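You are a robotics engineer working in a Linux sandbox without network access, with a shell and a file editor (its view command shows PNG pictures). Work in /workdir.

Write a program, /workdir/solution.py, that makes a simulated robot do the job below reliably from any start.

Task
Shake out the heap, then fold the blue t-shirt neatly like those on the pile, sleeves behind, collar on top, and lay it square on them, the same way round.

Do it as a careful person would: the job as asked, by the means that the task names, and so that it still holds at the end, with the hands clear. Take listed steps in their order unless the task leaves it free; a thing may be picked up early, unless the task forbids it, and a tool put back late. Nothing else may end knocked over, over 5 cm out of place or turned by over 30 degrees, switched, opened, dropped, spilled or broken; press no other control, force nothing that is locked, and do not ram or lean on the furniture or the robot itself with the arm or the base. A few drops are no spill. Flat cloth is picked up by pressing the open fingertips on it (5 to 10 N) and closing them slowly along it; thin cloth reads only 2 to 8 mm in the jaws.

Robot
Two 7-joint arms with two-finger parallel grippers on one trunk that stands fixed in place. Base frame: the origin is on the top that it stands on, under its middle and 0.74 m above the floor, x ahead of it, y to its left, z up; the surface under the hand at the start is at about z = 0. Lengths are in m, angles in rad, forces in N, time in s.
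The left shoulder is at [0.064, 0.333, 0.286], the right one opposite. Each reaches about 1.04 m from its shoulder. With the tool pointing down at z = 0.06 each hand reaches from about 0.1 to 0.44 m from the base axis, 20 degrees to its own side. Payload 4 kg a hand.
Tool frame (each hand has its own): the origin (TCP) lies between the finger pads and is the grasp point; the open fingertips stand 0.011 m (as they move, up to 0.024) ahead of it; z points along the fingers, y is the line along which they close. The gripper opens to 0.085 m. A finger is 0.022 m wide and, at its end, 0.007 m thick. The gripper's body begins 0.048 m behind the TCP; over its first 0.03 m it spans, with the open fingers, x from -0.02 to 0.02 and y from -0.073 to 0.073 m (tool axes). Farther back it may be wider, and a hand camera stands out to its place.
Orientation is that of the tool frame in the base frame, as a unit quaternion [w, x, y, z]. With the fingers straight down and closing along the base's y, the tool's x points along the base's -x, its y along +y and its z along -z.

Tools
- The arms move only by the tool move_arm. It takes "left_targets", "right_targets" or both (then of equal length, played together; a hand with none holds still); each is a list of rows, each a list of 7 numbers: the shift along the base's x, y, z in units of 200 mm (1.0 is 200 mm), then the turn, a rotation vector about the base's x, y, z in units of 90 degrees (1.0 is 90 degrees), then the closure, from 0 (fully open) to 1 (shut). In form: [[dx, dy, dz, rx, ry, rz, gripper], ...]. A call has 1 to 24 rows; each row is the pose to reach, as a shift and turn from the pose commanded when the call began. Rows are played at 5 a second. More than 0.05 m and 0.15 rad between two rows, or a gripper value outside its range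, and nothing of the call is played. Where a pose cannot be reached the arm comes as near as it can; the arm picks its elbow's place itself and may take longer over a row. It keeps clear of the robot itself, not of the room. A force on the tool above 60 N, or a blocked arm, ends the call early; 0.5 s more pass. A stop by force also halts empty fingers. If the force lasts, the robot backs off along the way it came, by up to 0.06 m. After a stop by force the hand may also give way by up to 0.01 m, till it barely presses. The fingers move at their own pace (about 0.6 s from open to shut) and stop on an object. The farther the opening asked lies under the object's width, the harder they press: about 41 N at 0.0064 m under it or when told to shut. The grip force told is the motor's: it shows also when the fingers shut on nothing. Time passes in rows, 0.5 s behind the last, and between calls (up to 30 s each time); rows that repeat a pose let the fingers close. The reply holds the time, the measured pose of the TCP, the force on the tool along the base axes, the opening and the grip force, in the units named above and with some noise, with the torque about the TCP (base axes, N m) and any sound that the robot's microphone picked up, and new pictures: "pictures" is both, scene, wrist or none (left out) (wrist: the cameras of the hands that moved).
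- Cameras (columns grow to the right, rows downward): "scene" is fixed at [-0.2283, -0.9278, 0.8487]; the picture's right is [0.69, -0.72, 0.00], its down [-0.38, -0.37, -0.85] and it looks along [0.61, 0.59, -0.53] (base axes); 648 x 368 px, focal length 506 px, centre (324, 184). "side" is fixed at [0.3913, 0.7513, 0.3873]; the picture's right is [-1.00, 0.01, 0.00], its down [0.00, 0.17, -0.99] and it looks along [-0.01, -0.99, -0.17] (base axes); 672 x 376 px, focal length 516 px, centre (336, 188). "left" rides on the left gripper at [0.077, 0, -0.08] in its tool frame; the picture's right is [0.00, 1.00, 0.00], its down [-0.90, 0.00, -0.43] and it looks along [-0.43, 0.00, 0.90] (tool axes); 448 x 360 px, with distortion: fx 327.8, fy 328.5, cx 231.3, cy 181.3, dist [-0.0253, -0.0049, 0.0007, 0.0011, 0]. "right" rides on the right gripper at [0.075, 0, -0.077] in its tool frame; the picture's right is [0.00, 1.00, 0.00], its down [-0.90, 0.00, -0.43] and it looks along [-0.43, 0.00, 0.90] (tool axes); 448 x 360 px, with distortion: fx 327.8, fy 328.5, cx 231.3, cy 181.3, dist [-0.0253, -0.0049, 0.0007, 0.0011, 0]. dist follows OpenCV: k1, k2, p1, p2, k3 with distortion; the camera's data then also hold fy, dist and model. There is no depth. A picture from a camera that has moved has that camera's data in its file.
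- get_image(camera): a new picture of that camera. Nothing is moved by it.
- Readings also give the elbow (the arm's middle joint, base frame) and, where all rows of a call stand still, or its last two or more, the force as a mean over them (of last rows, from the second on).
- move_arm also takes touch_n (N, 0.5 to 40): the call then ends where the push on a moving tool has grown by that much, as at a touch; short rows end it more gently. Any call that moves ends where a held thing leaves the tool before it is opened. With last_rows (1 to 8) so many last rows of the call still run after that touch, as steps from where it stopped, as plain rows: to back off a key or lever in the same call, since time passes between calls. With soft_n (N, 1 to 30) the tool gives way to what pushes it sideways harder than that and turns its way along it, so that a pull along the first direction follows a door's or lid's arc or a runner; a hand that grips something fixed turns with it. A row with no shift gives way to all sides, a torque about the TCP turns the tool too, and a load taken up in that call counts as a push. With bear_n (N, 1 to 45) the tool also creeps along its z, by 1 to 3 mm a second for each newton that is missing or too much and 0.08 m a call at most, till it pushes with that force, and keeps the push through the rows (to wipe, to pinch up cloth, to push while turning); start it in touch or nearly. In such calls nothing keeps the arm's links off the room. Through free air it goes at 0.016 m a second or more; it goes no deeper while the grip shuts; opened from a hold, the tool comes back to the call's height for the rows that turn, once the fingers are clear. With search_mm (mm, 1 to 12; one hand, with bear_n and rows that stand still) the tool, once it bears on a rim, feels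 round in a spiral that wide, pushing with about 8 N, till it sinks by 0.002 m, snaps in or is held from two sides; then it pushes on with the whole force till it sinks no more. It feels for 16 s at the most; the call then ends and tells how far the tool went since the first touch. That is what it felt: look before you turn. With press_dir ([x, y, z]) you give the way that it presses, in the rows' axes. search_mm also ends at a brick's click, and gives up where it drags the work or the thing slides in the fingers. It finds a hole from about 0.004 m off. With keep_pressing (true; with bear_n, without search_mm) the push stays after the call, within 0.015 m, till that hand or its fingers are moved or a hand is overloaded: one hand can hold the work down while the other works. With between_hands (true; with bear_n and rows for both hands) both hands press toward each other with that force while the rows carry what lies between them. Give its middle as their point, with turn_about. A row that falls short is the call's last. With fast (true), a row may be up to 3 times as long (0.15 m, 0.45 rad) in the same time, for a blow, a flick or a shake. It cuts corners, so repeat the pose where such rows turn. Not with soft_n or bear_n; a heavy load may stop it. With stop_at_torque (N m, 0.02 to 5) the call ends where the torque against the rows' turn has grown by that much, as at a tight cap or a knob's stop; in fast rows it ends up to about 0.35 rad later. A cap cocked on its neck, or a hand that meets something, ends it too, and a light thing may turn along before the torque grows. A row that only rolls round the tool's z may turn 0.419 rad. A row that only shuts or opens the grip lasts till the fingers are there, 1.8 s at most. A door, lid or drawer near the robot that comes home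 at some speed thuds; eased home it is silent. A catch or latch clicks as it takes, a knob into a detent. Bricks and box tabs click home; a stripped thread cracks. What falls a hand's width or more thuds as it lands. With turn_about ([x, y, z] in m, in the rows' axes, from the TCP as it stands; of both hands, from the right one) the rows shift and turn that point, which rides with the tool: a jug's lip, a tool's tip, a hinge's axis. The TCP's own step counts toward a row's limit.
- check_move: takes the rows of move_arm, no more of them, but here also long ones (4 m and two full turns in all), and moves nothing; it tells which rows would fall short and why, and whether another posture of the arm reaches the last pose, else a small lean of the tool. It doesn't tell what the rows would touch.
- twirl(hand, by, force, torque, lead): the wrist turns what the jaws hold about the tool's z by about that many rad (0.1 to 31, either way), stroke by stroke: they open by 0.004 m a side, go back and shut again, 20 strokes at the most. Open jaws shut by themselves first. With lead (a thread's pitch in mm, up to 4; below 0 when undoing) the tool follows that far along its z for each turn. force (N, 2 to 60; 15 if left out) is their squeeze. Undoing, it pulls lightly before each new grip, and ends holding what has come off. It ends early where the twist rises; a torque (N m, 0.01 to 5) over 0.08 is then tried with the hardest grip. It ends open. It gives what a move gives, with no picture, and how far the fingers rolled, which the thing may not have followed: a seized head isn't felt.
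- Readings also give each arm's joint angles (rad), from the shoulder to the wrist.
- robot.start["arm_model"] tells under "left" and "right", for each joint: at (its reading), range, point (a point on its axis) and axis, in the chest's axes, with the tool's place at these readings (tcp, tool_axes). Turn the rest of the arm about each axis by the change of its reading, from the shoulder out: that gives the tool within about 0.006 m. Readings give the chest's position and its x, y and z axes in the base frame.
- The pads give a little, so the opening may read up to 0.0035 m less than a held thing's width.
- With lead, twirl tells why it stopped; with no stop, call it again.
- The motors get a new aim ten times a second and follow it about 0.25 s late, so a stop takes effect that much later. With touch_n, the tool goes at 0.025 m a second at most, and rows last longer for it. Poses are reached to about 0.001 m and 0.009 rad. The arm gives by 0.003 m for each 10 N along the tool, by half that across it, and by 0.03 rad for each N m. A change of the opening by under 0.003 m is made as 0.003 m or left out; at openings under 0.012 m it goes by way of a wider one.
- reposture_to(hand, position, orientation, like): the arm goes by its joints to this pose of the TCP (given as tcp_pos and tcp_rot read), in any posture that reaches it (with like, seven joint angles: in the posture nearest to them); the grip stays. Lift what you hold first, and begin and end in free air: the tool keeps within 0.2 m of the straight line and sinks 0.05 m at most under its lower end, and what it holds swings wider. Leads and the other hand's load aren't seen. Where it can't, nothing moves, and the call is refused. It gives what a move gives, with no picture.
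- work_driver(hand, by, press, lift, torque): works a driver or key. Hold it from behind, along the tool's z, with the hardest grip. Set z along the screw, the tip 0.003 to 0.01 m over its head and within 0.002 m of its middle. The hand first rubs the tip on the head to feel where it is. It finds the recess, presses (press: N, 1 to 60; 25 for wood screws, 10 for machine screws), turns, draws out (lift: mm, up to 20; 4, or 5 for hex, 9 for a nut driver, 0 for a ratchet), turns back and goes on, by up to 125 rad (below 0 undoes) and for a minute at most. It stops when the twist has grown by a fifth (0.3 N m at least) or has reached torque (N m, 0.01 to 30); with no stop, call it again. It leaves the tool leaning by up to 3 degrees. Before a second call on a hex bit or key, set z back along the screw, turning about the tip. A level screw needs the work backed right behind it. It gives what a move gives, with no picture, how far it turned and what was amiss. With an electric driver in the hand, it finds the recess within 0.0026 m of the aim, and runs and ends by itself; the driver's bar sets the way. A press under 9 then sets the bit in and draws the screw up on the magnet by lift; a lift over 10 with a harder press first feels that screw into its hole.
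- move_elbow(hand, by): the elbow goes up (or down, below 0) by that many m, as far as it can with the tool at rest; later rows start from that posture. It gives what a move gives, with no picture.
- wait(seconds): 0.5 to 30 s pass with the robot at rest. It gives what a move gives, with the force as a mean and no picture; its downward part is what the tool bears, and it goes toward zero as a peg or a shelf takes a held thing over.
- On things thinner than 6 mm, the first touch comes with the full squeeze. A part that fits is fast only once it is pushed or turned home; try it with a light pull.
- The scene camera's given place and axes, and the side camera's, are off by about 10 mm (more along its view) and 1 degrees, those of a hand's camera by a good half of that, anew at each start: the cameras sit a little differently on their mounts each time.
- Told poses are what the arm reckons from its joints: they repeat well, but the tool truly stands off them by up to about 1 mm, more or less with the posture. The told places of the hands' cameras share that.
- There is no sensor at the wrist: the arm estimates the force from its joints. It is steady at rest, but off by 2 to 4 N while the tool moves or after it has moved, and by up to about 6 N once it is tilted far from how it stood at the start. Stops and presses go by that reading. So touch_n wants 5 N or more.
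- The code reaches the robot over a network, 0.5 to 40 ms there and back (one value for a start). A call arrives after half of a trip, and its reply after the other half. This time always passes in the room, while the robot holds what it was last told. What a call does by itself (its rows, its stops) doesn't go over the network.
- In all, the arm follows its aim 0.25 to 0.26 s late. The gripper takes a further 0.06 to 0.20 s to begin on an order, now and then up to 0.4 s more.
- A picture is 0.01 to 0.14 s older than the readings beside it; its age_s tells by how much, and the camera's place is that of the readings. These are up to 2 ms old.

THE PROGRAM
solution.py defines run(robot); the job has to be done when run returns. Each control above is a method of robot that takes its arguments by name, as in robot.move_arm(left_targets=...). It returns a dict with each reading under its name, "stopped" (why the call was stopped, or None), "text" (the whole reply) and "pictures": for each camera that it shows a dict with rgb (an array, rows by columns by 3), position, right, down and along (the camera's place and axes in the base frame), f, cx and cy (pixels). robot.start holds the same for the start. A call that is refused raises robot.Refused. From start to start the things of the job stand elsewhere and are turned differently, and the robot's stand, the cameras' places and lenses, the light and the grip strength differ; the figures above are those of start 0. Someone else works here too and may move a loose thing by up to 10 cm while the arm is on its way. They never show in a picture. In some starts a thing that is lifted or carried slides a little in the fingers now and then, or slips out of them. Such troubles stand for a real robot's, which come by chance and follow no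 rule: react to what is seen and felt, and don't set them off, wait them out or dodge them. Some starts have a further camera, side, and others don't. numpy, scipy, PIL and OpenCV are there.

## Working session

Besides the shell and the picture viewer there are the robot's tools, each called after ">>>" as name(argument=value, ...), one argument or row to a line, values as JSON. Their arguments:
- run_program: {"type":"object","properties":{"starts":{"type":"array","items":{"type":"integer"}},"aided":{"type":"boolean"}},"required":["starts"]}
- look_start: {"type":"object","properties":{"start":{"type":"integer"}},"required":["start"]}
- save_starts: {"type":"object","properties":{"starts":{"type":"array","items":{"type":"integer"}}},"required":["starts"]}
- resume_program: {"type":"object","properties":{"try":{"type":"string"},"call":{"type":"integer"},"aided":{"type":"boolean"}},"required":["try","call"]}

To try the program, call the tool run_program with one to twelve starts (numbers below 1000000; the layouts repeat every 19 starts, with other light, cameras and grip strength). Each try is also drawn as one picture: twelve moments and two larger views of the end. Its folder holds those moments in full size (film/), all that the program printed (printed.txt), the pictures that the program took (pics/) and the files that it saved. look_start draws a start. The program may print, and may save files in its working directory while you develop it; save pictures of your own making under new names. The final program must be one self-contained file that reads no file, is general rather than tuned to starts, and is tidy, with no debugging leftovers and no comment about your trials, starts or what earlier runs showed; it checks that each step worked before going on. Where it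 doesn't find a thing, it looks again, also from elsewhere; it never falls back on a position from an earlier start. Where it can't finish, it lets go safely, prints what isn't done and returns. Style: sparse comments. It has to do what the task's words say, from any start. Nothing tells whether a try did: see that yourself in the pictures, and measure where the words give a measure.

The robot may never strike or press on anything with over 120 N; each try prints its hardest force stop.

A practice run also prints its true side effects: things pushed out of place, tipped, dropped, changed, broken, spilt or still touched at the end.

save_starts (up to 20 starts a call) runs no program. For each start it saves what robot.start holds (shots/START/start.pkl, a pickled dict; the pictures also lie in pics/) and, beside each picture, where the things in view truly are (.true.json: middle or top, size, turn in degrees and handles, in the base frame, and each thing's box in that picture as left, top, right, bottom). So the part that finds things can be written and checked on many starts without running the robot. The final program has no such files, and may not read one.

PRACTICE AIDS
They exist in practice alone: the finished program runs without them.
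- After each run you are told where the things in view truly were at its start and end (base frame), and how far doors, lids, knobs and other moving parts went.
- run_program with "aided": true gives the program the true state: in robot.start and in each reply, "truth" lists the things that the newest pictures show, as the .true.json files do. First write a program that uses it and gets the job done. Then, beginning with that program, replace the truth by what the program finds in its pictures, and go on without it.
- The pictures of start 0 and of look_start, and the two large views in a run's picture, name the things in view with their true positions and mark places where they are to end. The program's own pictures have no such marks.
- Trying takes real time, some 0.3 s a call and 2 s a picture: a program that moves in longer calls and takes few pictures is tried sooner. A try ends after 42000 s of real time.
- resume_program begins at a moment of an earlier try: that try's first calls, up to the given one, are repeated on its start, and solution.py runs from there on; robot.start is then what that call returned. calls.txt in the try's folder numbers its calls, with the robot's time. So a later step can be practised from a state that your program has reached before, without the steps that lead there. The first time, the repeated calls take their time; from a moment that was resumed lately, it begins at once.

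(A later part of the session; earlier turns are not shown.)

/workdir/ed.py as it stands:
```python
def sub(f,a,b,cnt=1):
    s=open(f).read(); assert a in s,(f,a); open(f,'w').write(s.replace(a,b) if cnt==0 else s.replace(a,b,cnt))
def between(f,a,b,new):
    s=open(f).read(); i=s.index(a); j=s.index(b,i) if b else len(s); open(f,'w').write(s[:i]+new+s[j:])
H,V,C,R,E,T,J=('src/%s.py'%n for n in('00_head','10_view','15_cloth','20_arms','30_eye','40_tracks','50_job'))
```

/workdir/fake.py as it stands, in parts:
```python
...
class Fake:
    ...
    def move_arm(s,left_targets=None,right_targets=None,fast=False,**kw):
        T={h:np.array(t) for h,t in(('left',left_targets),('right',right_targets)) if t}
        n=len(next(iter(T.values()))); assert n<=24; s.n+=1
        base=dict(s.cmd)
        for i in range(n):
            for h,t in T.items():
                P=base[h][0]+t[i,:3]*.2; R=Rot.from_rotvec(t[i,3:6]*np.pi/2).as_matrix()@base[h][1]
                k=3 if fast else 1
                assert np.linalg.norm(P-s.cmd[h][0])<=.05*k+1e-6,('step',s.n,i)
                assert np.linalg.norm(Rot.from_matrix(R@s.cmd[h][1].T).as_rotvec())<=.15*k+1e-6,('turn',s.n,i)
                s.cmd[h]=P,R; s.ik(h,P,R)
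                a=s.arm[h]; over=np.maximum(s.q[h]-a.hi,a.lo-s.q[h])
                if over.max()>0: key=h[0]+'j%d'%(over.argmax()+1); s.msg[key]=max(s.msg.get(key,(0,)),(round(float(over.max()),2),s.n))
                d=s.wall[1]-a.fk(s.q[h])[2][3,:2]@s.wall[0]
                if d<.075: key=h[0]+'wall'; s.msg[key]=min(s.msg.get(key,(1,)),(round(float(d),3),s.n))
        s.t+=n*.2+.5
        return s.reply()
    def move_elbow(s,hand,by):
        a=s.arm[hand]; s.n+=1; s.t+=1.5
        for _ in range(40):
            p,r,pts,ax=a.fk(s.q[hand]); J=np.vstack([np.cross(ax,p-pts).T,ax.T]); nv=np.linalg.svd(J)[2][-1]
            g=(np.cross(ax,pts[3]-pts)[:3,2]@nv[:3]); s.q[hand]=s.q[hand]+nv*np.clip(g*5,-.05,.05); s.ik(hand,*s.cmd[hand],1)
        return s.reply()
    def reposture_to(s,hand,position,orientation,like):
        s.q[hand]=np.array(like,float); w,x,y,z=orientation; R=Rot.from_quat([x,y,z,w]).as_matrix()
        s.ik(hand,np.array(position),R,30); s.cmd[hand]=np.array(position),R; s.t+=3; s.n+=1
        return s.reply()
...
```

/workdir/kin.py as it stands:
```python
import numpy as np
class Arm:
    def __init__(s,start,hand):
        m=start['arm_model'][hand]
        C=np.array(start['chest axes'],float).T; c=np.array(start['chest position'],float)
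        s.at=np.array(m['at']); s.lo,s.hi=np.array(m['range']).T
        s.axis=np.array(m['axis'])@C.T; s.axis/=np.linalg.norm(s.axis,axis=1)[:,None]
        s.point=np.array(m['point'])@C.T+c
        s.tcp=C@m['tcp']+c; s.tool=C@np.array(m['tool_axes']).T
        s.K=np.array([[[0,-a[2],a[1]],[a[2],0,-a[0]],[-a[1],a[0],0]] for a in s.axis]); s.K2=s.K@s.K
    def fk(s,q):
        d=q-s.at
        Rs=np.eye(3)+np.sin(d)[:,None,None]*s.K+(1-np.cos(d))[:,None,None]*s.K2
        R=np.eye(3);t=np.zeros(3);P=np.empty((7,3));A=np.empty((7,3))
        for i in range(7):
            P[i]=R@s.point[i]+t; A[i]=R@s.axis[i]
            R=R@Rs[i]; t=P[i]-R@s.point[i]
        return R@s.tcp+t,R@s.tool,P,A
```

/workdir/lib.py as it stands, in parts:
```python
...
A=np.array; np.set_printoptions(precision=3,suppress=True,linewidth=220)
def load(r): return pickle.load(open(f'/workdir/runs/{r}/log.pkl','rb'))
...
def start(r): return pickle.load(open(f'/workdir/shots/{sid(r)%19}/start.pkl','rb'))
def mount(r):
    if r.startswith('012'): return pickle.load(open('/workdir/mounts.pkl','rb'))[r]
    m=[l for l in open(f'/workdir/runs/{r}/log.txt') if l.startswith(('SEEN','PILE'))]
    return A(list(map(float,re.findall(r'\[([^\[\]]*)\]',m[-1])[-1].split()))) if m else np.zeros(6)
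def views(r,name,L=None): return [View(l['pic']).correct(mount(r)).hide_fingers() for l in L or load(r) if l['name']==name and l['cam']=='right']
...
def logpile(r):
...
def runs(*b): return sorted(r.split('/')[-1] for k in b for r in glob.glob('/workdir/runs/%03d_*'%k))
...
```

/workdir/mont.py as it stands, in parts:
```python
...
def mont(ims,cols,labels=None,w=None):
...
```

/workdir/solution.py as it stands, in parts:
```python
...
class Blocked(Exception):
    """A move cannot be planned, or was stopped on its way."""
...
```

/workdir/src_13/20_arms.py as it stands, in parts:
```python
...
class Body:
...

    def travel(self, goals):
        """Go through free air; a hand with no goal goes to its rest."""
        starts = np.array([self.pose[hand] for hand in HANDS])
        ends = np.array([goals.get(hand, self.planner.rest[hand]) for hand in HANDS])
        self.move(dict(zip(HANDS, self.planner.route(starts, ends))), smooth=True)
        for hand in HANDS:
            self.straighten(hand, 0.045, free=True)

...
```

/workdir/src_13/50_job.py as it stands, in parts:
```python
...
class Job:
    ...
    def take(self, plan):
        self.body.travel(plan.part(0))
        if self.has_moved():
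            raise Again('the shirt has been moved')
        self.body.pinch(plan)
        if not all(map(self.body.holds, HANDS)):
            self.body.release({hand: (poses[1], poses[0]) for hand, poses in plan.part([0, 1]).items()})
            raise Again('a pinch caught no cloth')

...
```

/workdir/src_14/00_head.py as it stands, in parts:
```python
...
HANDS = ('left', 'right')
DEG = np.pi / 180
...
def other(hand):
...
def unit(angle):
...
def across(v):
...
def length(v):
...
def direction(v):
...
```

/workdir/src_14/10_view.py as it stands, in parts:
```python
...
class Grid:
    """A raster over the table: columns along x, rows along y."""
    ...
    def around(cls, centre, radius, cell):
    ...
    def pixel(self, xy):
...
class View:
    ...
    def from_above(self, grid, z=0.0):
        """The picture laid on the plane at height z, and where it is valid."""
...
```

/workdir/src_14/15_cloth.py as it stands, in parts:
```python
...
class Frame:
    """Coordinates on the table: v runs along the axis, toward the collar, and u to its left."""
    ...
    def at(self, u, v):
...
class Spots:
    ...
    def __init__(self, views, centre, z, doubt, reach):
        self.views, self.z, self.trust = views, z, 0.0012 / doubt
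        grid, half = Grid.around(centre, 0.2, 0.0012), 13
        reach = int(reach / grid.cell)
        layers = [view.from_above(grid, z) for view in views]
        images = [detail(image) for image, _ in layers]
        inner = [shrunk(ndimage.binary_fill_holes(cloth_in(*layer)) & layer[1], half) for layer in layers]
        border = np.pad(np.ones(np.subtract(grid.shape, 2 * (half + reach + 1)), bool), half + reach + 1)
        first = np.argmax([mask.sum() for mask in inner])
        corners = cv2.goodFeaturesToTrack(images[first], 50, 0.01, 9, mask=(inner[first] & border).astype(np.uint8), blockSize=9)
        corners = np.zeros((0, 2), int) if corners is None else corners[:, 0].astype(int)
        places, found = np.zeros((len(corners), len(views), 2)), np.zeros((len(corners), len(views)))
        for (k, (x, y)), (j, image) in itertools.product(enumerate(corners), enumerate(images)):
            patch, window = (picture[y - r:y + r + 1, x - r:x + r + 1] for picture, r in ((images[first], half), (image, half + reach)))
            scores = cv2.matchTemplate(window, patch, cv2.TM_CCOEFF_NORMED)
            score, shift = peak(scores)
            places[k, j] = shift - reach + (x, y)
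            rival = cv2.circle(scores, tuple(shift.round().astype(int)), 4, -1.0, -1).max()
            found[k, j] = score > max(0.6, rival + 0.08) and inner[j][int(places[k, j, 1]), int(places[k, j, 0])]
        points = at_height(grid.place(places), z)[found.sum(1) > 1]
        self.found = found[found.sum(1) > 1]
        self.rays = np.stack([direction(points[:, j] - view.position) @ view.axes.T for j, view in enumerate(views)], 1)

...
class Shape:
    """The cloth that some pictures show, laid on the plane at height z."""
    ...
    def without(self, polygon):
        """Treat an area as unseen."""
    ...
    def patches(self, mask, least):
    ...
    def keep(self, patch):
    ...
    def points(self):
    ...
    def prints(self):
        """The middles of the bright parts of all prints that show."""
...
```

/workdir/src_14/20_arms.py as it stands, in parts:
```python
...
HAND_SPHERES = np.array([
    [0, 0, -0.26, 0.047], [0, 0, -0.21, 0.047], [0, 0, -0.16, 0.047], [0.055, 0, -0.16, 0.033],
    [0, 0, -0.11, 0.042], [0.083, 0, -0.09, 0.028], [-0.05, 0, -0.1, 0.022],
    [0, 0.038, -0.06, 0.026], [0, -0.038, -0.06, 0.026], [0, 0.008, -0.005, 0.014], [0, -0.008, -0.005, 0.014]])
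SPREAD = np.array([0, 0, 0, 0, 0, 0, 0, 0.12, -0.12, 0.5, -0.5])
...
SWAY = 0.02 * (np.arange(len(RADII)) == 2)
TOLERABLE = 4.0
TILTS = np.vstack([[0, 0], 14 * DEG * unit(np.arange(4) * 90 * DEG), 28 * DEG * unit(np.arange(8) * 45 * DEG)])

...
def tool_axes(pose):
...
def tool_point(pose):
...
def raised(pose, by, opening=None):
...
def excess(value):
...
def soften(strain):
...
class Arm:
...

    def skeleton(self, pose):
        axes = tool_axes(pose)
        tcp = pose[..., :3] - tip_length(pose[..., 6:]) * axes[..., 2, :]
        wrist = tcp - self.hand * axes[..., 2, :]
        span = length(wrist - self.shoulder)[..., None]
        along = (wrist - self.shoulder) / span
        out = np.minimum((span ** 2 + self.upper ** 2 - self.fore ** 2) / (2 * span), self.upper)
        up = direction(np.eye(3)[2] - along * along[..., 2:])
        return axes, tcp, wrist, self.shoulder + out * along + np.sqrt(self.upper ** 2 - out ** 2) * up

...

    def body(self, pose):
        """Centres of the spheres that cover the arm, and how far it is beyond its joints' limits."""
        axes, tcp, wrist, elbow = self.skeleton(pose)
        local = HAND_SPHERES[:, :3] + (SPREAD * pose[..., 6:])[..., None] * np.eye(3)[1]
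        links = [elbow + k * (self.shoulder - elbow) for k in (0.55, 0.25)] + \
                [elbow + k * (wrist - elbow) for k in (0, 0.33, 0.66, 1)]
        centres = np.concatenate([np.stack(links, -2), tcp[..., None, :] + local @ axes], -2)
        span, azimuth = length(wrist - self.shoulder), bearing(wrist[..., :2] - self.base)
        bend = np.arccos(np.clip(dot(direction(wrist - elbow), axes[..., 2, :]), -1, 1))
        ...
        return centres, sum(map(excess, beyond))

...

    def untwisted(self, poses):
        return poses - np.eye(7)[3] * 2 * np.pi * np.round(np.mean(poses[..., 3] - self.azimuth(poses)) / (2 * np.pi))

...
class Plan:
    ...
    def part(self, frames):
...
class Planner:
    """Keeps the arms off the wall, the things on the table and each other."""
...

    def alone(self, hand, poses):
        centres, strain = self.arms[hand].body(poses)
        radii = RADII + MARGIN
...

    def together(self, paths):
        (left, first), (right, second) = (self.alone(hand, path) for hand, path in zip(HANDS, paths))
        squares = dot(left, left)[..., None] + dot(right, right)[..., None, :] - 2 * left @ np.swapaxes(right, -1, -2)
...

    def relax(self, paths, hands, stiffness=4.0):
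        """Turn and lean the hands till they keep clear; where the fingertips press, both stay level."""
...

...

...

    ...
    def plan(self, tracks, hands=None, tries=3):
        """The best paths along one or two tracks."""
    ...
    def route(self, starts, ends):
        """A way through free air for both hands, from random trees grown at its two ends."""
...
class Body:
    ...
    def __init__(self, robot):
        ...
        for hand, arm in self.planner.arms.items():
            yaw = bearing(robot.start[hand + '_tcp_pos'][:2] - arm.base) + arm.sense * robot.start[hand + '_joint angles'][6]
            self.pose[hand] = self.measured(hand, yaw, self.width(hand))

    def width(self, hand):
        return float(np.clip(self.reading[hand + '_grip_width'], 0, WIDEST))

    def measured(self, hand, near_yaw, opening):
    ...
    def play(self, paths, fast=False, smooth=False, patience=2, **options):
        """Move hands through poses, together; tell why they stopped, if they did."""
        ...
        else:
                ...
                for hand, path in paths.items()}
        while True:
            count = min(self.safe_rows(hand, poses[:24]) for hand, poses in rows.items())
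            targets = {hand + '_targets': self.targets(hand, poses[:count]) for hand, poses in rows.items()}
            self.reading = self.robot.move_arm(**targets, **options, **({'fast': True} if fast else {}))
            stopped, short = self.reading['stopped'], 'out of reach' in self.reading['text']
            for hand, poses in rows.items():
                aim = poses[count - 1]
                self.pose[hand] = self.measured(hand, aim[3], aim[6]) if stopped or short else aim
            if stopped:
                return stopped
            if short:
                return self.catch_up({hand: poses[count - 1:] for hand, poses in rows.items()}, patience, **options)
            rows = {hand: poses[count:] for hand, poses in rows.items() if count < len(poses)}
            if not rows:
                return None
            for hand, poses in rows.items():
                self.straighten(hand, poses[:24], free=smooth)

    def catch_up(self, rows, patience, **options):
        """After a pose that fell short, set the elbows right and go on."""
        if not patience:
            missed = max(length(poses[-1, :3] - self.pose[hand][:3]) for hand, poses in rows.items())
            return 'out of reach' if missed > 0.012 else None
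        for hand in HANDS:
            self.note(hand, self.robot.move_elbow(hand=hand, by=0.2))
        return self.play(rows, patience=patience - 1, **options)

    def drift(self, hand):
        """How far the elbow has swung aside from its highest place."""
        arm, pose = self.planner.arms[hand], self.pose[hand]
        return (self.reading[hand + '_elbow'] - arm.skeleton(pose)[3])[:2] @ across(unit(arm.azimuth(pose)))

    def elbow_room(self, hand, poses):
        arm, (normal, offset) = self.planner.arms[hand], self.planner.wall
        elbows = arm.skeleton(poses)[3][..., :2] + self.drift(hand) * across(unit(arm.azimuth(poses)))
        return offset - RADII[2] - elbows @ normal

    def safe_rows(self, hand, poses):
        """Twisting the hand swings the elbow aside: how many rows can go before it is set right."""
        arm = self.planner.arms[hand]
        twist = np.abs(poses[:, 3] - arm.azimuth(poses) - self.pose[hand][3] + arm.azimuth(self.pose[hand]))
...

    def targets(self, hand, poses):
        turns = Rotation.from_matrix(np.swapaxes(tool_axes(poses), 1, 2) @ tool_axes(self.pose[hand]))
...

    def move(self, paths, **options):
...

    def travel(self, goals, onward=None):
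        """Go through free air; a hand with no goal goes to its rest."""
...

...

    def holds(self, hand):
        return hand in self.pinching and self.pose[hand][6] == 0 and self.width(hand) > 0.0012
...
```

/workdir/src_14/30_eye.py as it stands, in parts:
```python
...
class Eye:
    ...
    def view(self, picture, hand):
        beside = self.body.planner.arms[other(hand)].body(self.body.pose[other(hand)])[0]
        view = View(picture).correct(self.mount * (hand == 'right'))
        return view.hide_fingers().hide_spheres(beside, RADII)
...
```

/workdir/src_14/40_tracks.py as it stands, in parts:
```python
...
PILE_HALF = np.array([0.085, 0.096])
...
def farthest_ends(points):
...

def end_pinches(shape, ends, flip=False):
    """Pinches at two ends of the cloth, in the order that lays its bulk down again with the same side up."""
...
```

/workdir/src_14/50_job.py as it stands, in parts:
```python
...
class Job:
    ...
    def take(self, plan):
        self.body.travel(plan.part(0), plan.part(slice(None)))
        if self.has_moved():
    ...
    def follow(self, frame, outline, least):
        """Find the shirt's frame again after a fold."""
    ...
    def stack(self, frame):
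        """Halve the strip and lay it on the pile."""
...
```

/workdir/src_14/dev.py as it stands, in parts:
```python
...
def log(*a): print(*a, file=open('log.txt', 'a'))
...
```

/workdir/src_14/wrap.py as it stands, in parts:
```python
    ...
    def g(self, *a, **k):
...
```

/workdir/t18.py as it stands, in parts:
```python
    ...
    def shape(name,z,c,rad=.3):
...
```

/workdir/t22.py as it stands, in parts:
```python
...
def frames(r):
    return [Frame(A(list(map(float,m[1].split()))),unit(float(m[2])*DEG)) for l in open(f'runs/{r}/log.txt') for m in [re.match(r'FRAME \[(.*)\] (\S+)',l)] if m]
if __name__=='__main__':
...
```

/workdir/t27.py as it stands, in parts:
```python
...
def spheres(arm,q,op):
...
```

```bash
cd /workdir && python3 - <<'E'
from ed import *
between(R,'class Arm:','    def skeleton','''class Arm:
    """One arm, reckoned with its elbow up unless the elbow's place is given."""

    def __init__(self, start, hand):
        model, chest, origin = start['arm_model'][hand], np.array(start['chest axes']), start['chest position']
        self.at, self.limits = np.array(model['at']), np.array(model['range'])[:, 1]
        self.points, self.axes = model['point'] @ chest + origin, direction(model['axis'] @ chest)
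        self.tcp, self.tool = model['tcp'] @ chest + origin, model['tool_axes'] @ chest
        self.base, self.sense = self.points[0, :2], np.sign(self.axes[0, 2])
        self.shoulder = np.append(self.base, self.points[1, 2])
        self.upper, self.fore, self.hand = length(np.diff([*self.points[1::2], self.tcp], axis=0))

''')
between(R,'    def body(self, pose):','        span, azimuth = length','''    def body(self, pose, elbow=None):
        """Centres of the spheres that cover the arm, and how far it is beyond its joints' limits."""
        axes, tcp, wrist, highest = self.skeleton(pose)
        elbow = highest if elbow is None else elbow
        local = HAND_SPHERES[:, :3] + (SPREAD * pose[..., 6:])[..., None] * np.eye(3)[1]
        links = [elbow + k * (self.shoulder - elbow) for k in (0.55, 0.25)] + \\
                [elbow + k * (wrist - elbow) for k in (0, 0.33, 0.66, 1)]
        hand = np.broadcast_to(tcp[..., None, :] + local @ axes, (*elbow.shape[:-1], len(HAND_SPHERES), 3))
        centres = np.concatenate([np.stack(links, -2), hand], -2)
''')
sub(R,'    def untwisted(','''    def follow(self, joints, poses):
        """Joint angles and elbows along a path, from several postures; the robot takes the least joint motion."""
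        angles, elbows = [], []
        for goal, axes in zip(tool_point(poses).repeat(2, 0), tool_axes(poses).repeat(2, 0)):
            turn, shift, pivots, spins = np.tile(np.eye(3), (len(joints), 1, 1)), 0, [], []
            for point, axis, change in zip(self.points, self.axes, (joints - self.at).T):
                pivots.append(turn @ point + shift)
                spins.append(turn @ axis)
                turn = turn @ Rotation.from_rotvec(np.outer(change, axis)).as_matrix()
                shift = pivots[-1] - turn @ point
            tcp = turn @ self.tcp + shift
            jacobian = np.concatenate([np.cross(spins, tcp - pivots), spins], -1).swapaxes(0, 1)
            miss = np.hstack([goal - tcp, np.cross(self.tool @ turn.swapaxes(1, 2), axes).sum(1) / 2])
            pull = np.linalg.solve(jacobian.swapaxes(1, 2) @ jacobian + 1e-4 * np.eye(6), miss[..., None])
            joints = joints + (jacobian @ pull)[..., 0]
            angles.append(joints)
            elbows.append(pivots[3])
        return np.stack(angles[1::2], 1), np.stack(elbows[1::2], 1)

    def untwisted(''')
sub(R,'''    def alone(self, hand, poses):
        centres, strain = self.arms[hand].body(poses)''','''    def alone(self, hand, poses, elbows=None):
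        centres, strain = self.arms[hand].body(poses, elbows)''')
sub(R,'''    def together(self, paths):
        (left, first), (right, second) = (self.alone(hand, path) for hand, path in zip(HANDS, paths))''','''    def together(self, paths, elbows=(None, None)):
        (left, first), (right, second) = map(self.alone, HANDS, paths, elbows)''')
sub(R,'    def relax(self','''    def rehearse(self, paths, postures):
        """How much worse than planned each pose turns out, for each pair of first postures."""
        troubles, elbows = [], []
        for arm, path, joints in zip(self.arms.values(), paths, postures):
            angles, elbow = arm.follow(joints, path)
            beyond = np.delete(np.abs(angles) - arm.limits + JOINT_MARGINS, 3, -1)
            troubles.append(excess(0.1 * beyond).sum(-1) + excess(length(elbow - arm.skeleton(path)[3]) - 0.12))
            elbows.append(elbow)
        strain = self.together(paths, (elbows[0][:, None], elbows[1])) + troubles[0][:, None] + troubles[1]
        return np.maximum(soften(strain) - soften(self.together(paths)) - 2, 0)

    def relax(self''')
sub(R,'TOLERABLE = 4.0\n','''JOINT_MARGINS = np.array([0.04, 0.1, 0.1, 0, 0.1, 0.08, 0.28])
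SWINGS = np.outer([0, 0.15, -0.15, 0.3, -0.3, 0.5, -0.5], [1, 0, 1, 0, 0, 0, 0])
TOLERABLE, AIRBORNE = 4.0, 0.095
''')
between(R,'        while True:\n            count = min(self.safe_rows','    def targets(','''        while True:
            count = self.safe_rows({hand: poses[:24] for hand, poses in rows.items()})
            targets = {hand + '_targets': self.targets(hand, poses[:count]) for hand, poses in rows.items()}
            self.reading = self.robot.move_arm(**targets, **options, **({'fast': True} if fast else {}))
            stopped, short = self.reading['stopped'], 'out of reach' in self.reading['text']
            for hand, poses in rows.items():
                aim = poses[count - 1]
                self.pose[hand] = self.measured(hand, aim[3], aim[6]) if stopped or short else aim
            if stopped:
                return stopped
            if short:
                done = np.argmin(sum(length(poses[:count, :4] - self.pose[hand][:4]) for hand, poses in rows.items()))
                return self.catch_up({hand: poses[done:] for hand, poses in rows.items()}, patience, **options)
            rows = {hand: poses[count:] for hand, poses in rows.items() if count < len(poses)}
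            if not rows:
                return None

    def catch_up(self, rows, patience, **options):
        """After a pose that fell short, bring the elbows up and go on."""
        if not patience:
            missed = max(length(poses[-1, :3] - self.pose[hand][:3]) for hand, poses in rows.items())
            return 'out of reach' if missed > 0.012 else None
        for hand, arm in self.planner.arms.items():
            self.reposture(hand, arm.joints(self.pose[hand]))
        return self.play(rows, patience=patience - 1, **options)

    def safe_rows(self, rows):
        """The elbows wander as the hands move: set them if need be, and tell how many rows can go after that."""
        count = max(map(len, rows.values()))
        paths = np.array([rows.get(hand, [self.pose[hand]] * count) for hand in HANDS])
        airborne = np.all([poses[:, 2] > AIRBORNE for poses in rows.values()], 0)
        stops = [k for k in range(3, count) if airborne[k - 1]] + [count]
        for attempt in range(3):
            trouble = self.planner.rehearse(paths, [self.joints(hand)[None] for hand in HANDS])[0, 0]
            if attempt == 2 or not trouble[:stops[0]].any() or not self.swing_elbows(paths, stops[0]):
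                return max((stop for stop in stops if not trouble[:stop].any()), default=stops[0])

    def swing_elbows(self, paths, stop):
        """Take the postures from which the paths keep clearest, above all till the stop; tell if any changed."""
        postures = []
        for hand, arm in self.planner.arms.items():
            pose = self.pose[hand]
            swung = arm.follow(arm.joints(pose) + SWINGS, np.array([pose] * 3))[0][:, -1]
            postures.append(np.vstack([self.joints(hand), *swung[:len(swung) * (pose[2] > AIRBORNE)]]))
        trouble = self.planner.rehearse(paths, postures)
        left, right = (np.append(0, 1 + np.abs(SWINGS[:len(joints) - 1, 0])) for joints in postures)
        costs = trouble[..., :stop].sum(-1) + 0.15 * (trouble > 0).sum(-1) + left[:, None] + right
        best = np.unravel_index(costs.argmin(), costs.shape)
        for hand, joints, k in zip(HANDS, postures, best):
            if k:
                self.reposture(hand, joints[k])
        return any(best)

    def reposture(self, hand, joints):
        """Swing an elbow with the hand where it is; near the table it can only be raised."""
        pose = self.pose[hand]
        with contextlib.suppress(self.robot.Refused):
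            if pose[2] > AIRBORNE:
                quaternion = np.roll(Rotation.from_matrix(tool_axes(pose).T).as_quat(), 1)
                self.reading = self.robot.reposture_to(hand=hand, position=tool_point(pose).tolist(),
                                                       orientation=quaternion.tolist(), like=joints.tolist())
            else:
                self.reading = self.robot.move_elbow(hand=hand, by=0.2)
            if self.reading['stopped']:
                self.pose[hand] = self.measured(hand, pose[3], pose[6])

''')
between(R,'    def travel(self','    def holds(','''    def travel(self, goals):
        """Go through free air; a hand with no goal goes to its rest."""
        starts = np.array([self.pose[hand] for hand in HANDS])
        ends = np.array([goals.get(hand, self.planner.rest[hand]) for hand in HANDS])
        self.move(dict(zip(HANDS, self.planner.route(starts, ends))), smooth=True)

''')
sub(R,'''    def width(self, hand):''','''    def joints(self, hand):
        return np.array(self.reading[hand + '_joint angles'])

    def width(self, hand):''')
sub(R,"arm.sense * robot.start[hand + '_joint angles'][6]","arm.sense * self.joints(hand)[6]")
sub(J,"self.body.travel(plan.part(0), plan.part(slice(None)))","self.body.travel(plan.part(0))")
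sub(E,"""        beside = self.body.planner.arms[other(hand)].body(self.body.pose[other(hand)])[0]
""","""        body, second = self.body, other(hand)
        beside = body.planner.arms[second].body(body.pose[second], np.array(body.reading[second + '_elbow']))[0]
""")
sub(C,"self.views, self.z, self.trust = views, z,","self.views, self.z, self.trust = list(views), z,")
E
cat > t29.py <<'E'
from lib import *
import kin
st=start('x_start7'); B=Planner(st); arm=B.arms['left']; K=kin.Arm(st,'left')
for pose in (A([.33,-.03,.12,-1.8,-.5,0,.05]),A([.25,.0,.4,-2.8,.2,0,0]),A([.45,-.2,.4,-1.8,.2,0,0]),A([.25,.2,.4,-1,0,0,0])):
    t=time.time(); Q,E=arm.follow(arm.joints(pose)+SWINGS,A([pose]*3)); t=time.time()-t
    print('%.3f'%t,Q[0,-1]); 
    for q,e in zip(Q[1:,-1],E[1:,-1]): print('   ',q,length(e-E[0,-1]).round(3),'dev',length(K.fk((q+Q[0,-1])/2)[0]-K.fk(q)[0]).round(4),'err',length(K.fk(q)[0]-tool_point(pose)).round(4))
E
python3 t29.py
```

```text
0.002 [ 0.589  0.453  0.     2.062 -0.871  0.627  1.931]
    [ 0.681  0.452  0.122  2.065 -0.931  0.669  1.986] 0.017 dev 0.0004 err 0.0
    [ 0.501  0.458 -0.117  2.059 -0.804  0.588  1.871] 0.016 dev 0.0004 err 0.0
    [ 0.772  0.455  0.243  2.069 -0.984  0.713  2.035] 0.034 dev 0.0016 err 0.0
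    [ 0.42   0.468 -0.226  2.056 -0.733  0.554  1.805] 0.032 dev 0.0017 err 0.0
    [ 0.888  0.468  0.4    2.073 -1.046  0.775  2.09 ] 0.056 dev 0.0043 err 0.0
    [ 0.327  0.485 -0.352  2.052 -0.635  0.516  1.714] 0.051 dev 0.0043 err 0.0
0.001 [1.221 0.146 0.001 1.346 0.2   1.646 1.596]
    [1.351 0.143 0.16  1.35  0.178 1.642 1.62 ] 0.008 dev 0.0001 err 0.0
    [ 1.092  0.152 -0.157  1.342  0.224  1.652  1.57 ] 0.008 dev 0.0001 err 0.0
    [1.482 0.143 0.319 1.355 0.155 1.637 1.645] 0.016 dev 0.0005 err 0.0
    [ 0.965  0.161 -0.316  1.337  0.251  1.658  1.544] 0.017 dev 0.0006 err 0.0
    [1.653 0.148 0.53  1.36  0.125 1.633 1.681] 0.027 dev 0.0016 err 0.0
    [ 0.803  0.18  -0.527  1.332  0.291  1.669  1.504] 0.03 dev 0.0018 err 0.0
0.001 [ 1.484  1.433 -0.452 -1.559  0.618  3.707  0.407]
    [ 1.324  0.652  3.074  6.18   1.168 -2.235 -4.454] 0.708 dev 0.5717 err 0.2861
    [-1.516  1.958  0.805  5.904 -0.657  4.328 -1.959] 0.567 dev 0.7805 err 1.1638
    [-0.194 -1.523 -0.183  0.175  0.262  4.663  1.659] 0.526 dev 0.8475 err 1.2497
    [-2.342  4.247 -4.653  1.908  3.357 -1.211 -5.387] 0.524 dev 0.8874 err 0.7363
    [ 1.624  1.472 -3.154 -1.2   -2.987  3.021  0.474] 0.573 dev 0.0301 err 0.4237
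    [-3.468  2.666  5.874 -1.224  8.528  5.706  7.26 ] 0.531 dev 1.3322 err 1.2506
0.001 [ 0.599 -0.197  0.003  1.656  0.001  1.682  0.404]
    [ 0.759 -0.202  0.12   1.659  0.024  1.683  0.362] 0.013 dev 0.0001 err 0.0
    [ 0.44  -0.195 -0.114  1.653 -0.022  1.683  0.446] 0.013 dev 0.0001 err 0.0
    [ 0.917 -0.211  0.234  1.662  0.049  1.684  0.318] 0.027 dev 0.0006 err 0.0
    [ 0.281 -0.198 -0.229  1.65  -0.045  1.685  0.489] 0.026 dev 0.0006 err 0.0
    [ 1.125 -0.229  0.379  1.666  0.085  1.688  0.255] 0.047 dev 0.0018 err 0.0
    [ 0.074 -0.207 -0.376  1.646 -0.076  1.688  0.548] 0.045 dev 0.0017 err 0.0
```

```bash
cd /workdir && python3 - <<'E'
from ed import *
sub(R,"joints = joints + (jacobian @ pull)[..., 0]","joints = joints + np.clip(jacobian @ pull, -0.4, 0.4)[..., 0]")
sub(R,"[0, 0.15, -0.15, 0.3, -0.3, 0.5, -0.5]","[0, 0.2, -0.2, 0.45, -0.45, 0.75, -0.75]")
between(R,'    def reposture(self','    def targets(','''    def reposture(self, hand, joints):
        """Swing an elbow with the hand where it is, in small steps if it holds cloth."""
        pose, now = self.pose[hand], self.joints(hand)
        steps = 1 + int(np.abs(joints - now).max() / 0.6) * (hand in self.pinching)
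        quaternion = np.roll(Rotation.from_matrix(tool_axes(pose).T).as_quat(), 1).tolist()
        with contextlib.suppress(self.robot.Refused):
            for like in np.linspace(now, joints, steps + 1)[1:].tolist():
                self.reading = self.robot.reposture_to(hand=hand, position=tool_point(pose).tolist(),
                                                       orientation=quaternion, like=like)
                if self.reading['stopped']:
                    self.pose[hand] = self.measured(hand, pose[3], pose[6])
                    raise Blocked(self.reading['stopped'])

''')
sub(R,'''            self.reposture(hand, arm.joints(self.pose[hand]))
''','''            if self.pose[hand][2] > AIRBORNE:
                self.reposture(hand, arm.joints(self.pose[hand]))
            else:
                self.reading = self.robot.move_elbow(hand=hand, by=0.2)
''')
sub('fake.py',"""        s.t+=n*.2+.5
""","""            S=[s.spheres(h) for h in s.arm]; RD=s.g['RADII']; G=(np.linalg.norm(S[0][:,None]-S[1],axis=-1)-RD-RD[:,None])[:9,:9].min()
            s.msg['gap']=min(s.msg.get('gap',(1,)),(round(float(G),3),s.n))
        s.t+=n*.2+.5
""")
sub('fake.py',"if d<.075:","if d<.11:")
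sub('fake.py',"    def move_elbow(","""    def spheres(s,h):
        p,R,P,Ax=s.arm[h].fk(s.q[h]); sh=np.array([*P[0,:2],P[1,2]]); el,wr=P[3],P[5]
        return np.vstack([[el+k*(sh-el) for k in(.55,.25)],[el+k*(wr-el) for k in(0,.33,.66,1)],p+s.g['HAND_SPHERES'][:,:3]@R.T])
    def move_elbow(""")
sub('fake.py',"s.t+=3; s.n+=1","s.t+=2; s.n+=1; s.msg['rep']=s.msg.get('rep',0)+1")
E
cat src_14/[0-5]*.py src/dev.py src/wrap.py > solution.py; export OMP_NUM_THREADS=1 OPENBLAS_NUM_THREADS=1; (python3 fake.py 0 1 2 7 > /tmp/a.txt 2>&1 &  python3 fake.py 16 17 18 4 > /tmp/b.txt 2>&1; wait); cat /tmp/a.txt /tmp/b.txt | grep -v 'it is larger' | cut -c1-200; echo; sh dry.sh
```

```text
0 0 sim 196 s cpu 14 {'gap': (0.023, 146), 'rep': 9} ['0.0', '0.0', '0.0', '0.8', '0.2']
1 1 sim 165 s cpu 8 {'rep': 7, 'gap': (-0.001, 132), 'lwall': (0.084, 33)} ['1.0', '3.1', '0.0', '0.0', '0.0']
2 2 sim 167 s cpu 8 {'rep': 10, 'gap': (0.013, 130), 'lwall': (0.103, 134)} ['0.9', '0.5', '0.0', '0.0', '0.1']
7 7 sim 178 s cpu 12 {'rep': 11, 'gap': (0.001, 41), 'lwall': (0.074, 129)} ['0.0', '0.1', '0.0', '0.8', '0.1']
16 16 sim 150 s cpu 10 {'rep': 2, 'gap': (0.013, 118)} ['0.0', '0.5', '0.0', '0.0', '0.1']
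17 17 sim 162 s cpu 9 {'rep': 5, 'gap': (0.005, 30)} ['0.0', '0.1', '0.0', '0.0', '0.2']
18 18 sim 198 s cpu 14 {'gap': (-0.023, 141), 'rep': 15} ['0.0', '0.1', '0.0', '0.0', '0.8']
4 4 sim 174 s cpu 11 {'rep': 4, 'gap': (0.03, 129)} ['0.0', '0.3', '0.0', '0.0', '0.2']

0 0 sim 185 s cpu 13 {'gap': (0.019, 111), 'rep': 12} ['0.0', '0.0', '0.0', '0.8', '0.2']
1 1 sim 140 s cpu 7 {'rep': 5, 'gap': (0.016, 42), 'lwall': (0.106, 39)} ['1.0', '3.1', '0.0', '0.0', '0.0']
2 2 sim 138 s cpu 7 {'rep': 5, 'gap': (0.016, 94), 'lwall': (0.106, 66)} ['0.9', '0.5', '0.0', '0.0', '0.1']
3 3 sim 151 s cpu 10 {'rep': 5, 'gap': (0.036, 60)} ['0.0', '0.1', '0.0', '0.1', '0.2']
4 4 sim 162 s cpu 11 {'rep': 7, 'gap': (0.014, 94), 'lwall': (0.108, 55)} ['0.0', '0.3', '0.0', '0.0', '0.2']
5 5 sim 143 s cpu 7 {'rep': 6, 'gap': (0.014, 89), 'lwall': (0.107, 30)} ['0.5', '0.5', '0.0', '0.0', '0.0']
Starting anew: the hands cannot follow the way that the cloth must go.
Starting anew: the hands cannot follow the way that the cloth must go.
Starting anew: the hands cannot follow the way that the cloth must go.
Stopped: the folds do not hold.
Not done: the shirt is not stacked.
6 6 sim 575 s cpu 29 {'rep': 66, 'gap': (0.007, 80), 'rj7': (0.73, 57), 'rwall': (0.083, 57)} ['13.9', '3.2', '0.0', '0.0', '7.8', '3.2', '0.0', '0.0', '7.8', '3.2', '0.0', '0.0']
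7 7 sim 149 s cpu 12 {'rep': 7, 'gap': (0.018, 17), 'lwall': (0.104, 39)} ['0.0', '0.1', '0.0', '0.8', '0.1']
8 8 sim 150 s cpu 10 {'gap': (0.002, 96), 'rep': 7, 'lwall': (0.107, 32)} ['0.1', '0.4', '0.0', '0.0', '0.0']
9 9 sim 135 s cpu 8 {'gap': (0.011, 91), 'lwall': (0.102, 24), 'rep': 2} ['0.1', '0.4', '0.0', '0.0', '0.2']
10 10 sim 147 s cpu 7 {'rep': 8, 'gap': (0.012, 100), 'lwall': (0.108, 30)} ['0.3', '0.5', '0.0', '0.0', '0.2']
11 11 sim 132 s cpu 8 {'gap': (0.032, 16), 'lwall': (0.106, 16), 'rep': 1} ['0.0', '0.4', '0.0', '0.0', '0.0']
12 12 sim 165 s cpu 11 {'rep': 8, 'gap': (0.003, 97), 'lwall': (0.102, 70)} ['0.4', '0.2', '0.0', '0.0', '0.0']
13 13 sim 128 s cpu 9 {'gap': (0.029, 88), 'lwall': (0.106, 24), 'rep': 1} ['0.0', '1.0', '0.0', '0.0', '0.0']
14 14 sim 139 s cpu 8 {'gap': (0.015, 92), 'lwall': (0.109, 19), 'rep': 3} ['0.0', '0.4', '0.0', '0.0', '0.2']
15 15 sim 161 s cpu 13 {'gap': (0.081, 101), 'rep': 7} ['0.5', '0.1', '0.0', '0.1', '0.3']
16 16 sim 139 s cpu 9 {'rep': 4, 'gap': (0.013, 93)} ['0.0', '0.5', '0.0', '0.0', '0.1']
17 17 sim 144 s cpu 8 {'rep': 6, 'gap': (0.014, 96), 'lwall': (0.101, 28)} ['0.0', '0.1', '0.0', '0.0', '0.2']
18 18 sim 164 s cpu 14 {'gap': (0.023, 98), 'rep': 8} ['0.0', '0.1', '0.0', '0.0', '0.7']
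```

```bash
cd /workdir && cat > t30.py <<'E'
from lib import *
ims=[];lab=[]
for r in sys.argv[1:]:
    L=load(r); names=list(dict.fromkeys(l['name'] for l in L if l['cam']=='right' and l['name'].startswith(('heap','s1','s2','down'))))
    hangs=[A(list(map(float,re.findall(r'\[(.*)\]',l)[0].split()))) for l in open(f'runs/{r}/log.txt') if l.startswith('HANG')]
    acts=[l.split()[1] for l in open(f'runs/{r}/log.txt') if l.startswith('ACTION')]
    for n in names:
        V=views(r,n,L); g=Grid((0,-.45),(.7,.25),.0028); S=Shape(V,g,.005); P=logpile(r); S.without(P.at(*((PILE_HALF+.012)*[[1,1],[1,-1],[-1,-1],[-1,1]]).T))
        pt=S.patches(S.mask,.006)
        if not pt: continue
        c=g.xy[pt[0]].mean(0); g=Grid.around(c,.27,.54/310); im=np.zeros(g.shape+(3,),'f4')
        for v in V[::-1]:
            a,ok=v.from_above(g,.005); im[ok]=a[ok]
        im=np.ascontiguousarray(np.clip(im,0,255).astype('u1')[:310,:310,::-1])
        k=acts.index(n)+1 if n in acts else 0
        if k<len(acts) and acts[k].startswith('s1'):
            for p in hangs[sum(a.startswith('s1') for a in acts[:k])].reshape(2,2): cv2.circle(im,tuple(g.pixel(p).astype(int)),5,(0,0,255),2)
        ims.append(np.ascontiguousarray(im[::-1])); lab.append(r[9:]+' '+n)
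cv2.imwrite('v/a.png',mont(ims,6,lab))
E
python3 t30.py 014_start577 014_start586
```

```text
(no output)
```

View /workdir/v/a.png

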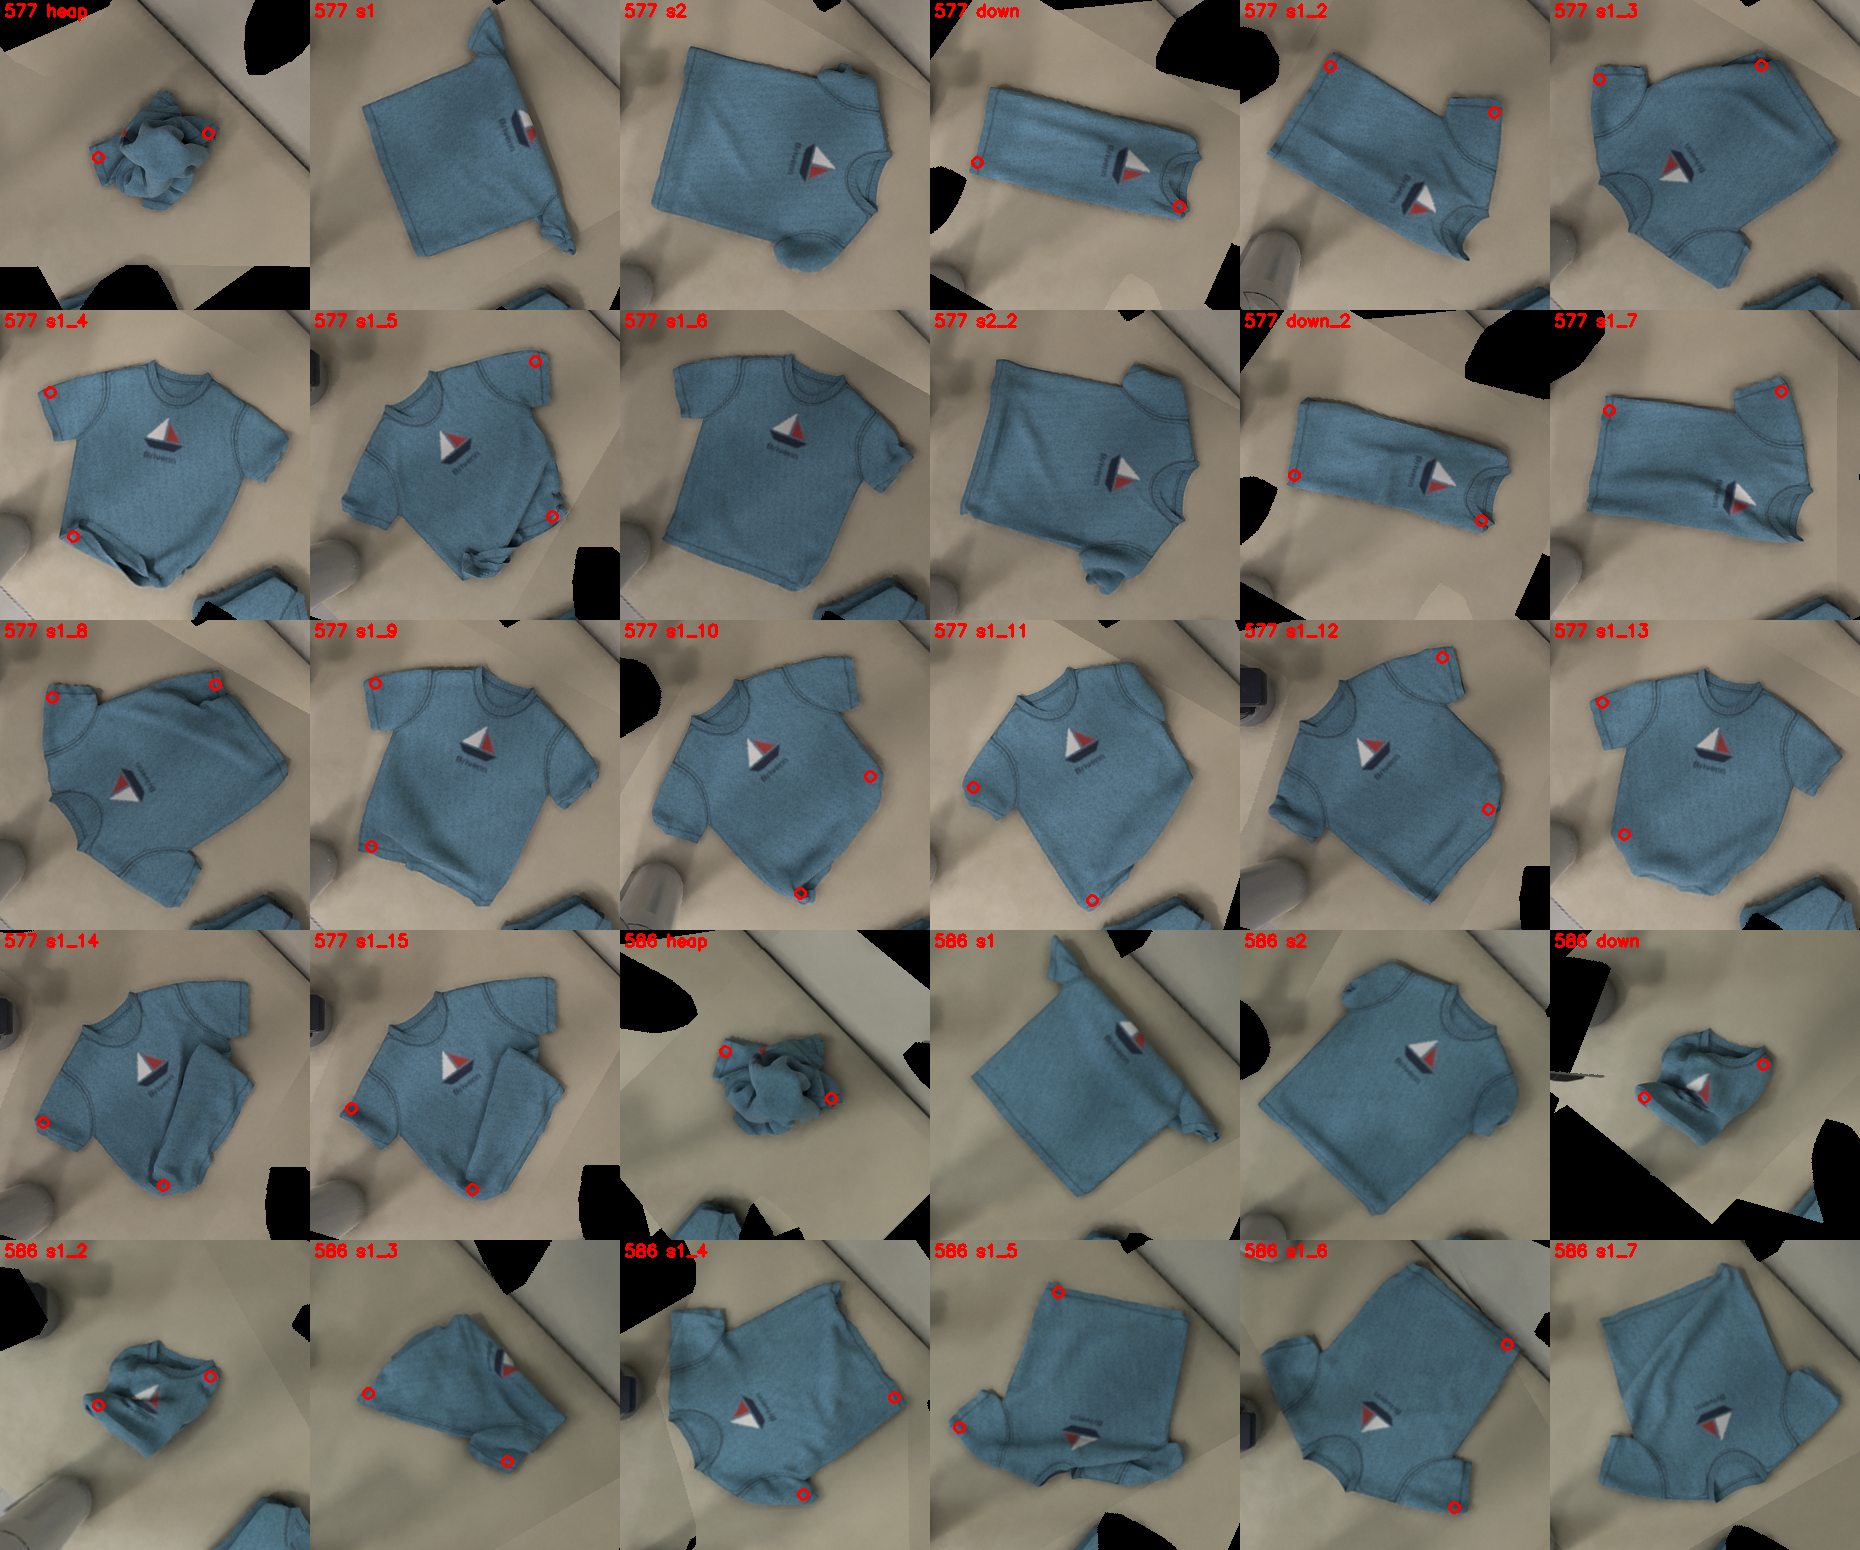

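```bash
cd /workdir && python3 - <<'E'
from ed import *
sub(T,'def end_pinches(','''def sleeve_ends(points, logo):
    """The print lies between the sleeves: their ends, if the cloth reaches out that far on both sides of it."""
    bands = [points[np.abs((points - logo) @ across(axis)) < 0.03] for axis in unit(np.arange(36) * 5 * DEG)]
    ends = np.array([farthest_ends(band) for band in bands])
    reach = length(ends - logo).min(1)
    return ends[reach.argmax()] if reach.max() > 0.175 else None


def end_pinches(''')
E
cat > t31.py <<'E'
from lib import *
ims=[];lab=[]
for r in sys.argv[1:]:
    L=load(r); names=list(dict.fromkeys(l['name'] for l in L if l['cam']=='right' and l['name'].startswith(('s1','s2','down'))))
    for n in names:
        V=views(r,n,L); g=Grid((0,-.45),(.7,.25),.002); S=Shape(V,g,.005); P=logpile(r); S.without(P.at(*((PILE_HALF+.012)*[[1,1],[1,-1],[-1,-1],[-1,1]]).T))
        pt=S.patches(S.mask,.006)
        if not pt: continue
        S.keep(pt[0]); lg=S.prints(); e=sleeve_ends(S.points,lg[0]) if lg else None
        c=g.xy[pt[0]].mean(0); g=Grid.around(c,.27,.54/310); im=np.zeros(g.shape+(3,),'f4')
        for v in V[::-1]:
            a,ok=v.from_above(g,.005); im[ok]=a[ok]
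        im=np.ascontiguousarray(np.clip(im,0,255).astype('u1')[:310,:310,::-1]); t=''
        if e is not None:
            pp=end_pinches(S,e); t='%.3f %.3f'%(length(e-lg[0]).min(),length(pp[0,:2]-pp[1,:2]))
            for p,col in zip(pp[:,:2],((0,0,255),(0,255,0))): cv2.circle(im,tuple(g.pixel(p).astype(int)),5,col,2)
        ims.append(np.ascontiguousarray(im[::-1])); lab.append(n+' '+t)
cv2.imwrite('v/a.png',mont(ims,6,lab))
E
python3 t31.py 014_start577 014_start586
cat > t32.py <<'E'
from lib import *
ims=[];lab=[]
for r in runs(13,14):
    L=load(r); V=views(r,'heap',L)
    m=[l for l in open(f'runs/{r}/log.txt') if l.startswith('SEEN')]
    if not V or not m: continue
    c=A(list(map(float,re.findall(r'\[([^\[\]]*)\]',m[0])[0].split()))); g=Grid.around(c,.4,.002); S=Shape(V,g,.005); S.without(logpile(r).at(*((PILE_HALF+.012)*[[1,1],[1,-1],[-1,-1],[-1,1]]).T)); S.keep(S.patches(S.mask,.006)[0])
    pts=S.points; e=farthest_ends(pts); f,s=(pts[length(pts-x)<.05].mean(0) for x in e); cue=(pts.mean(0)-f)@across(direction(f-s))
    pp=end_pinches(S,e); F=Frame(pp[:,:2].mean(0),across(direction(pp[0,:2]-pp[1,:2])))
    g=Grid((-.14,-.14),(.14,.14),.0009); loc=F.local; g.xy=F.origin+g.xy@A([-across(F.axis),F.axis]); im,ok=V[0].from_above(g,.005); im=np.ascontiguousarray(np.clip(im,0,255).astype('u1')[::-1,:,::-1][:311,:311])
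    for p in pp[:,:2]: u,v=F.local(p); cv2.circle(im,(int(155-u/.0009),int(155-v/.0009)),5,(0,0,255),2)
    ims.append(im); lab.append(r[9:]+' %.1f'%(abs(cue)*1e3))
cv2.imwrite('v/b.png',mont(ims,6,lab))
E
python3 t32.py
```

```text
(no output)
```

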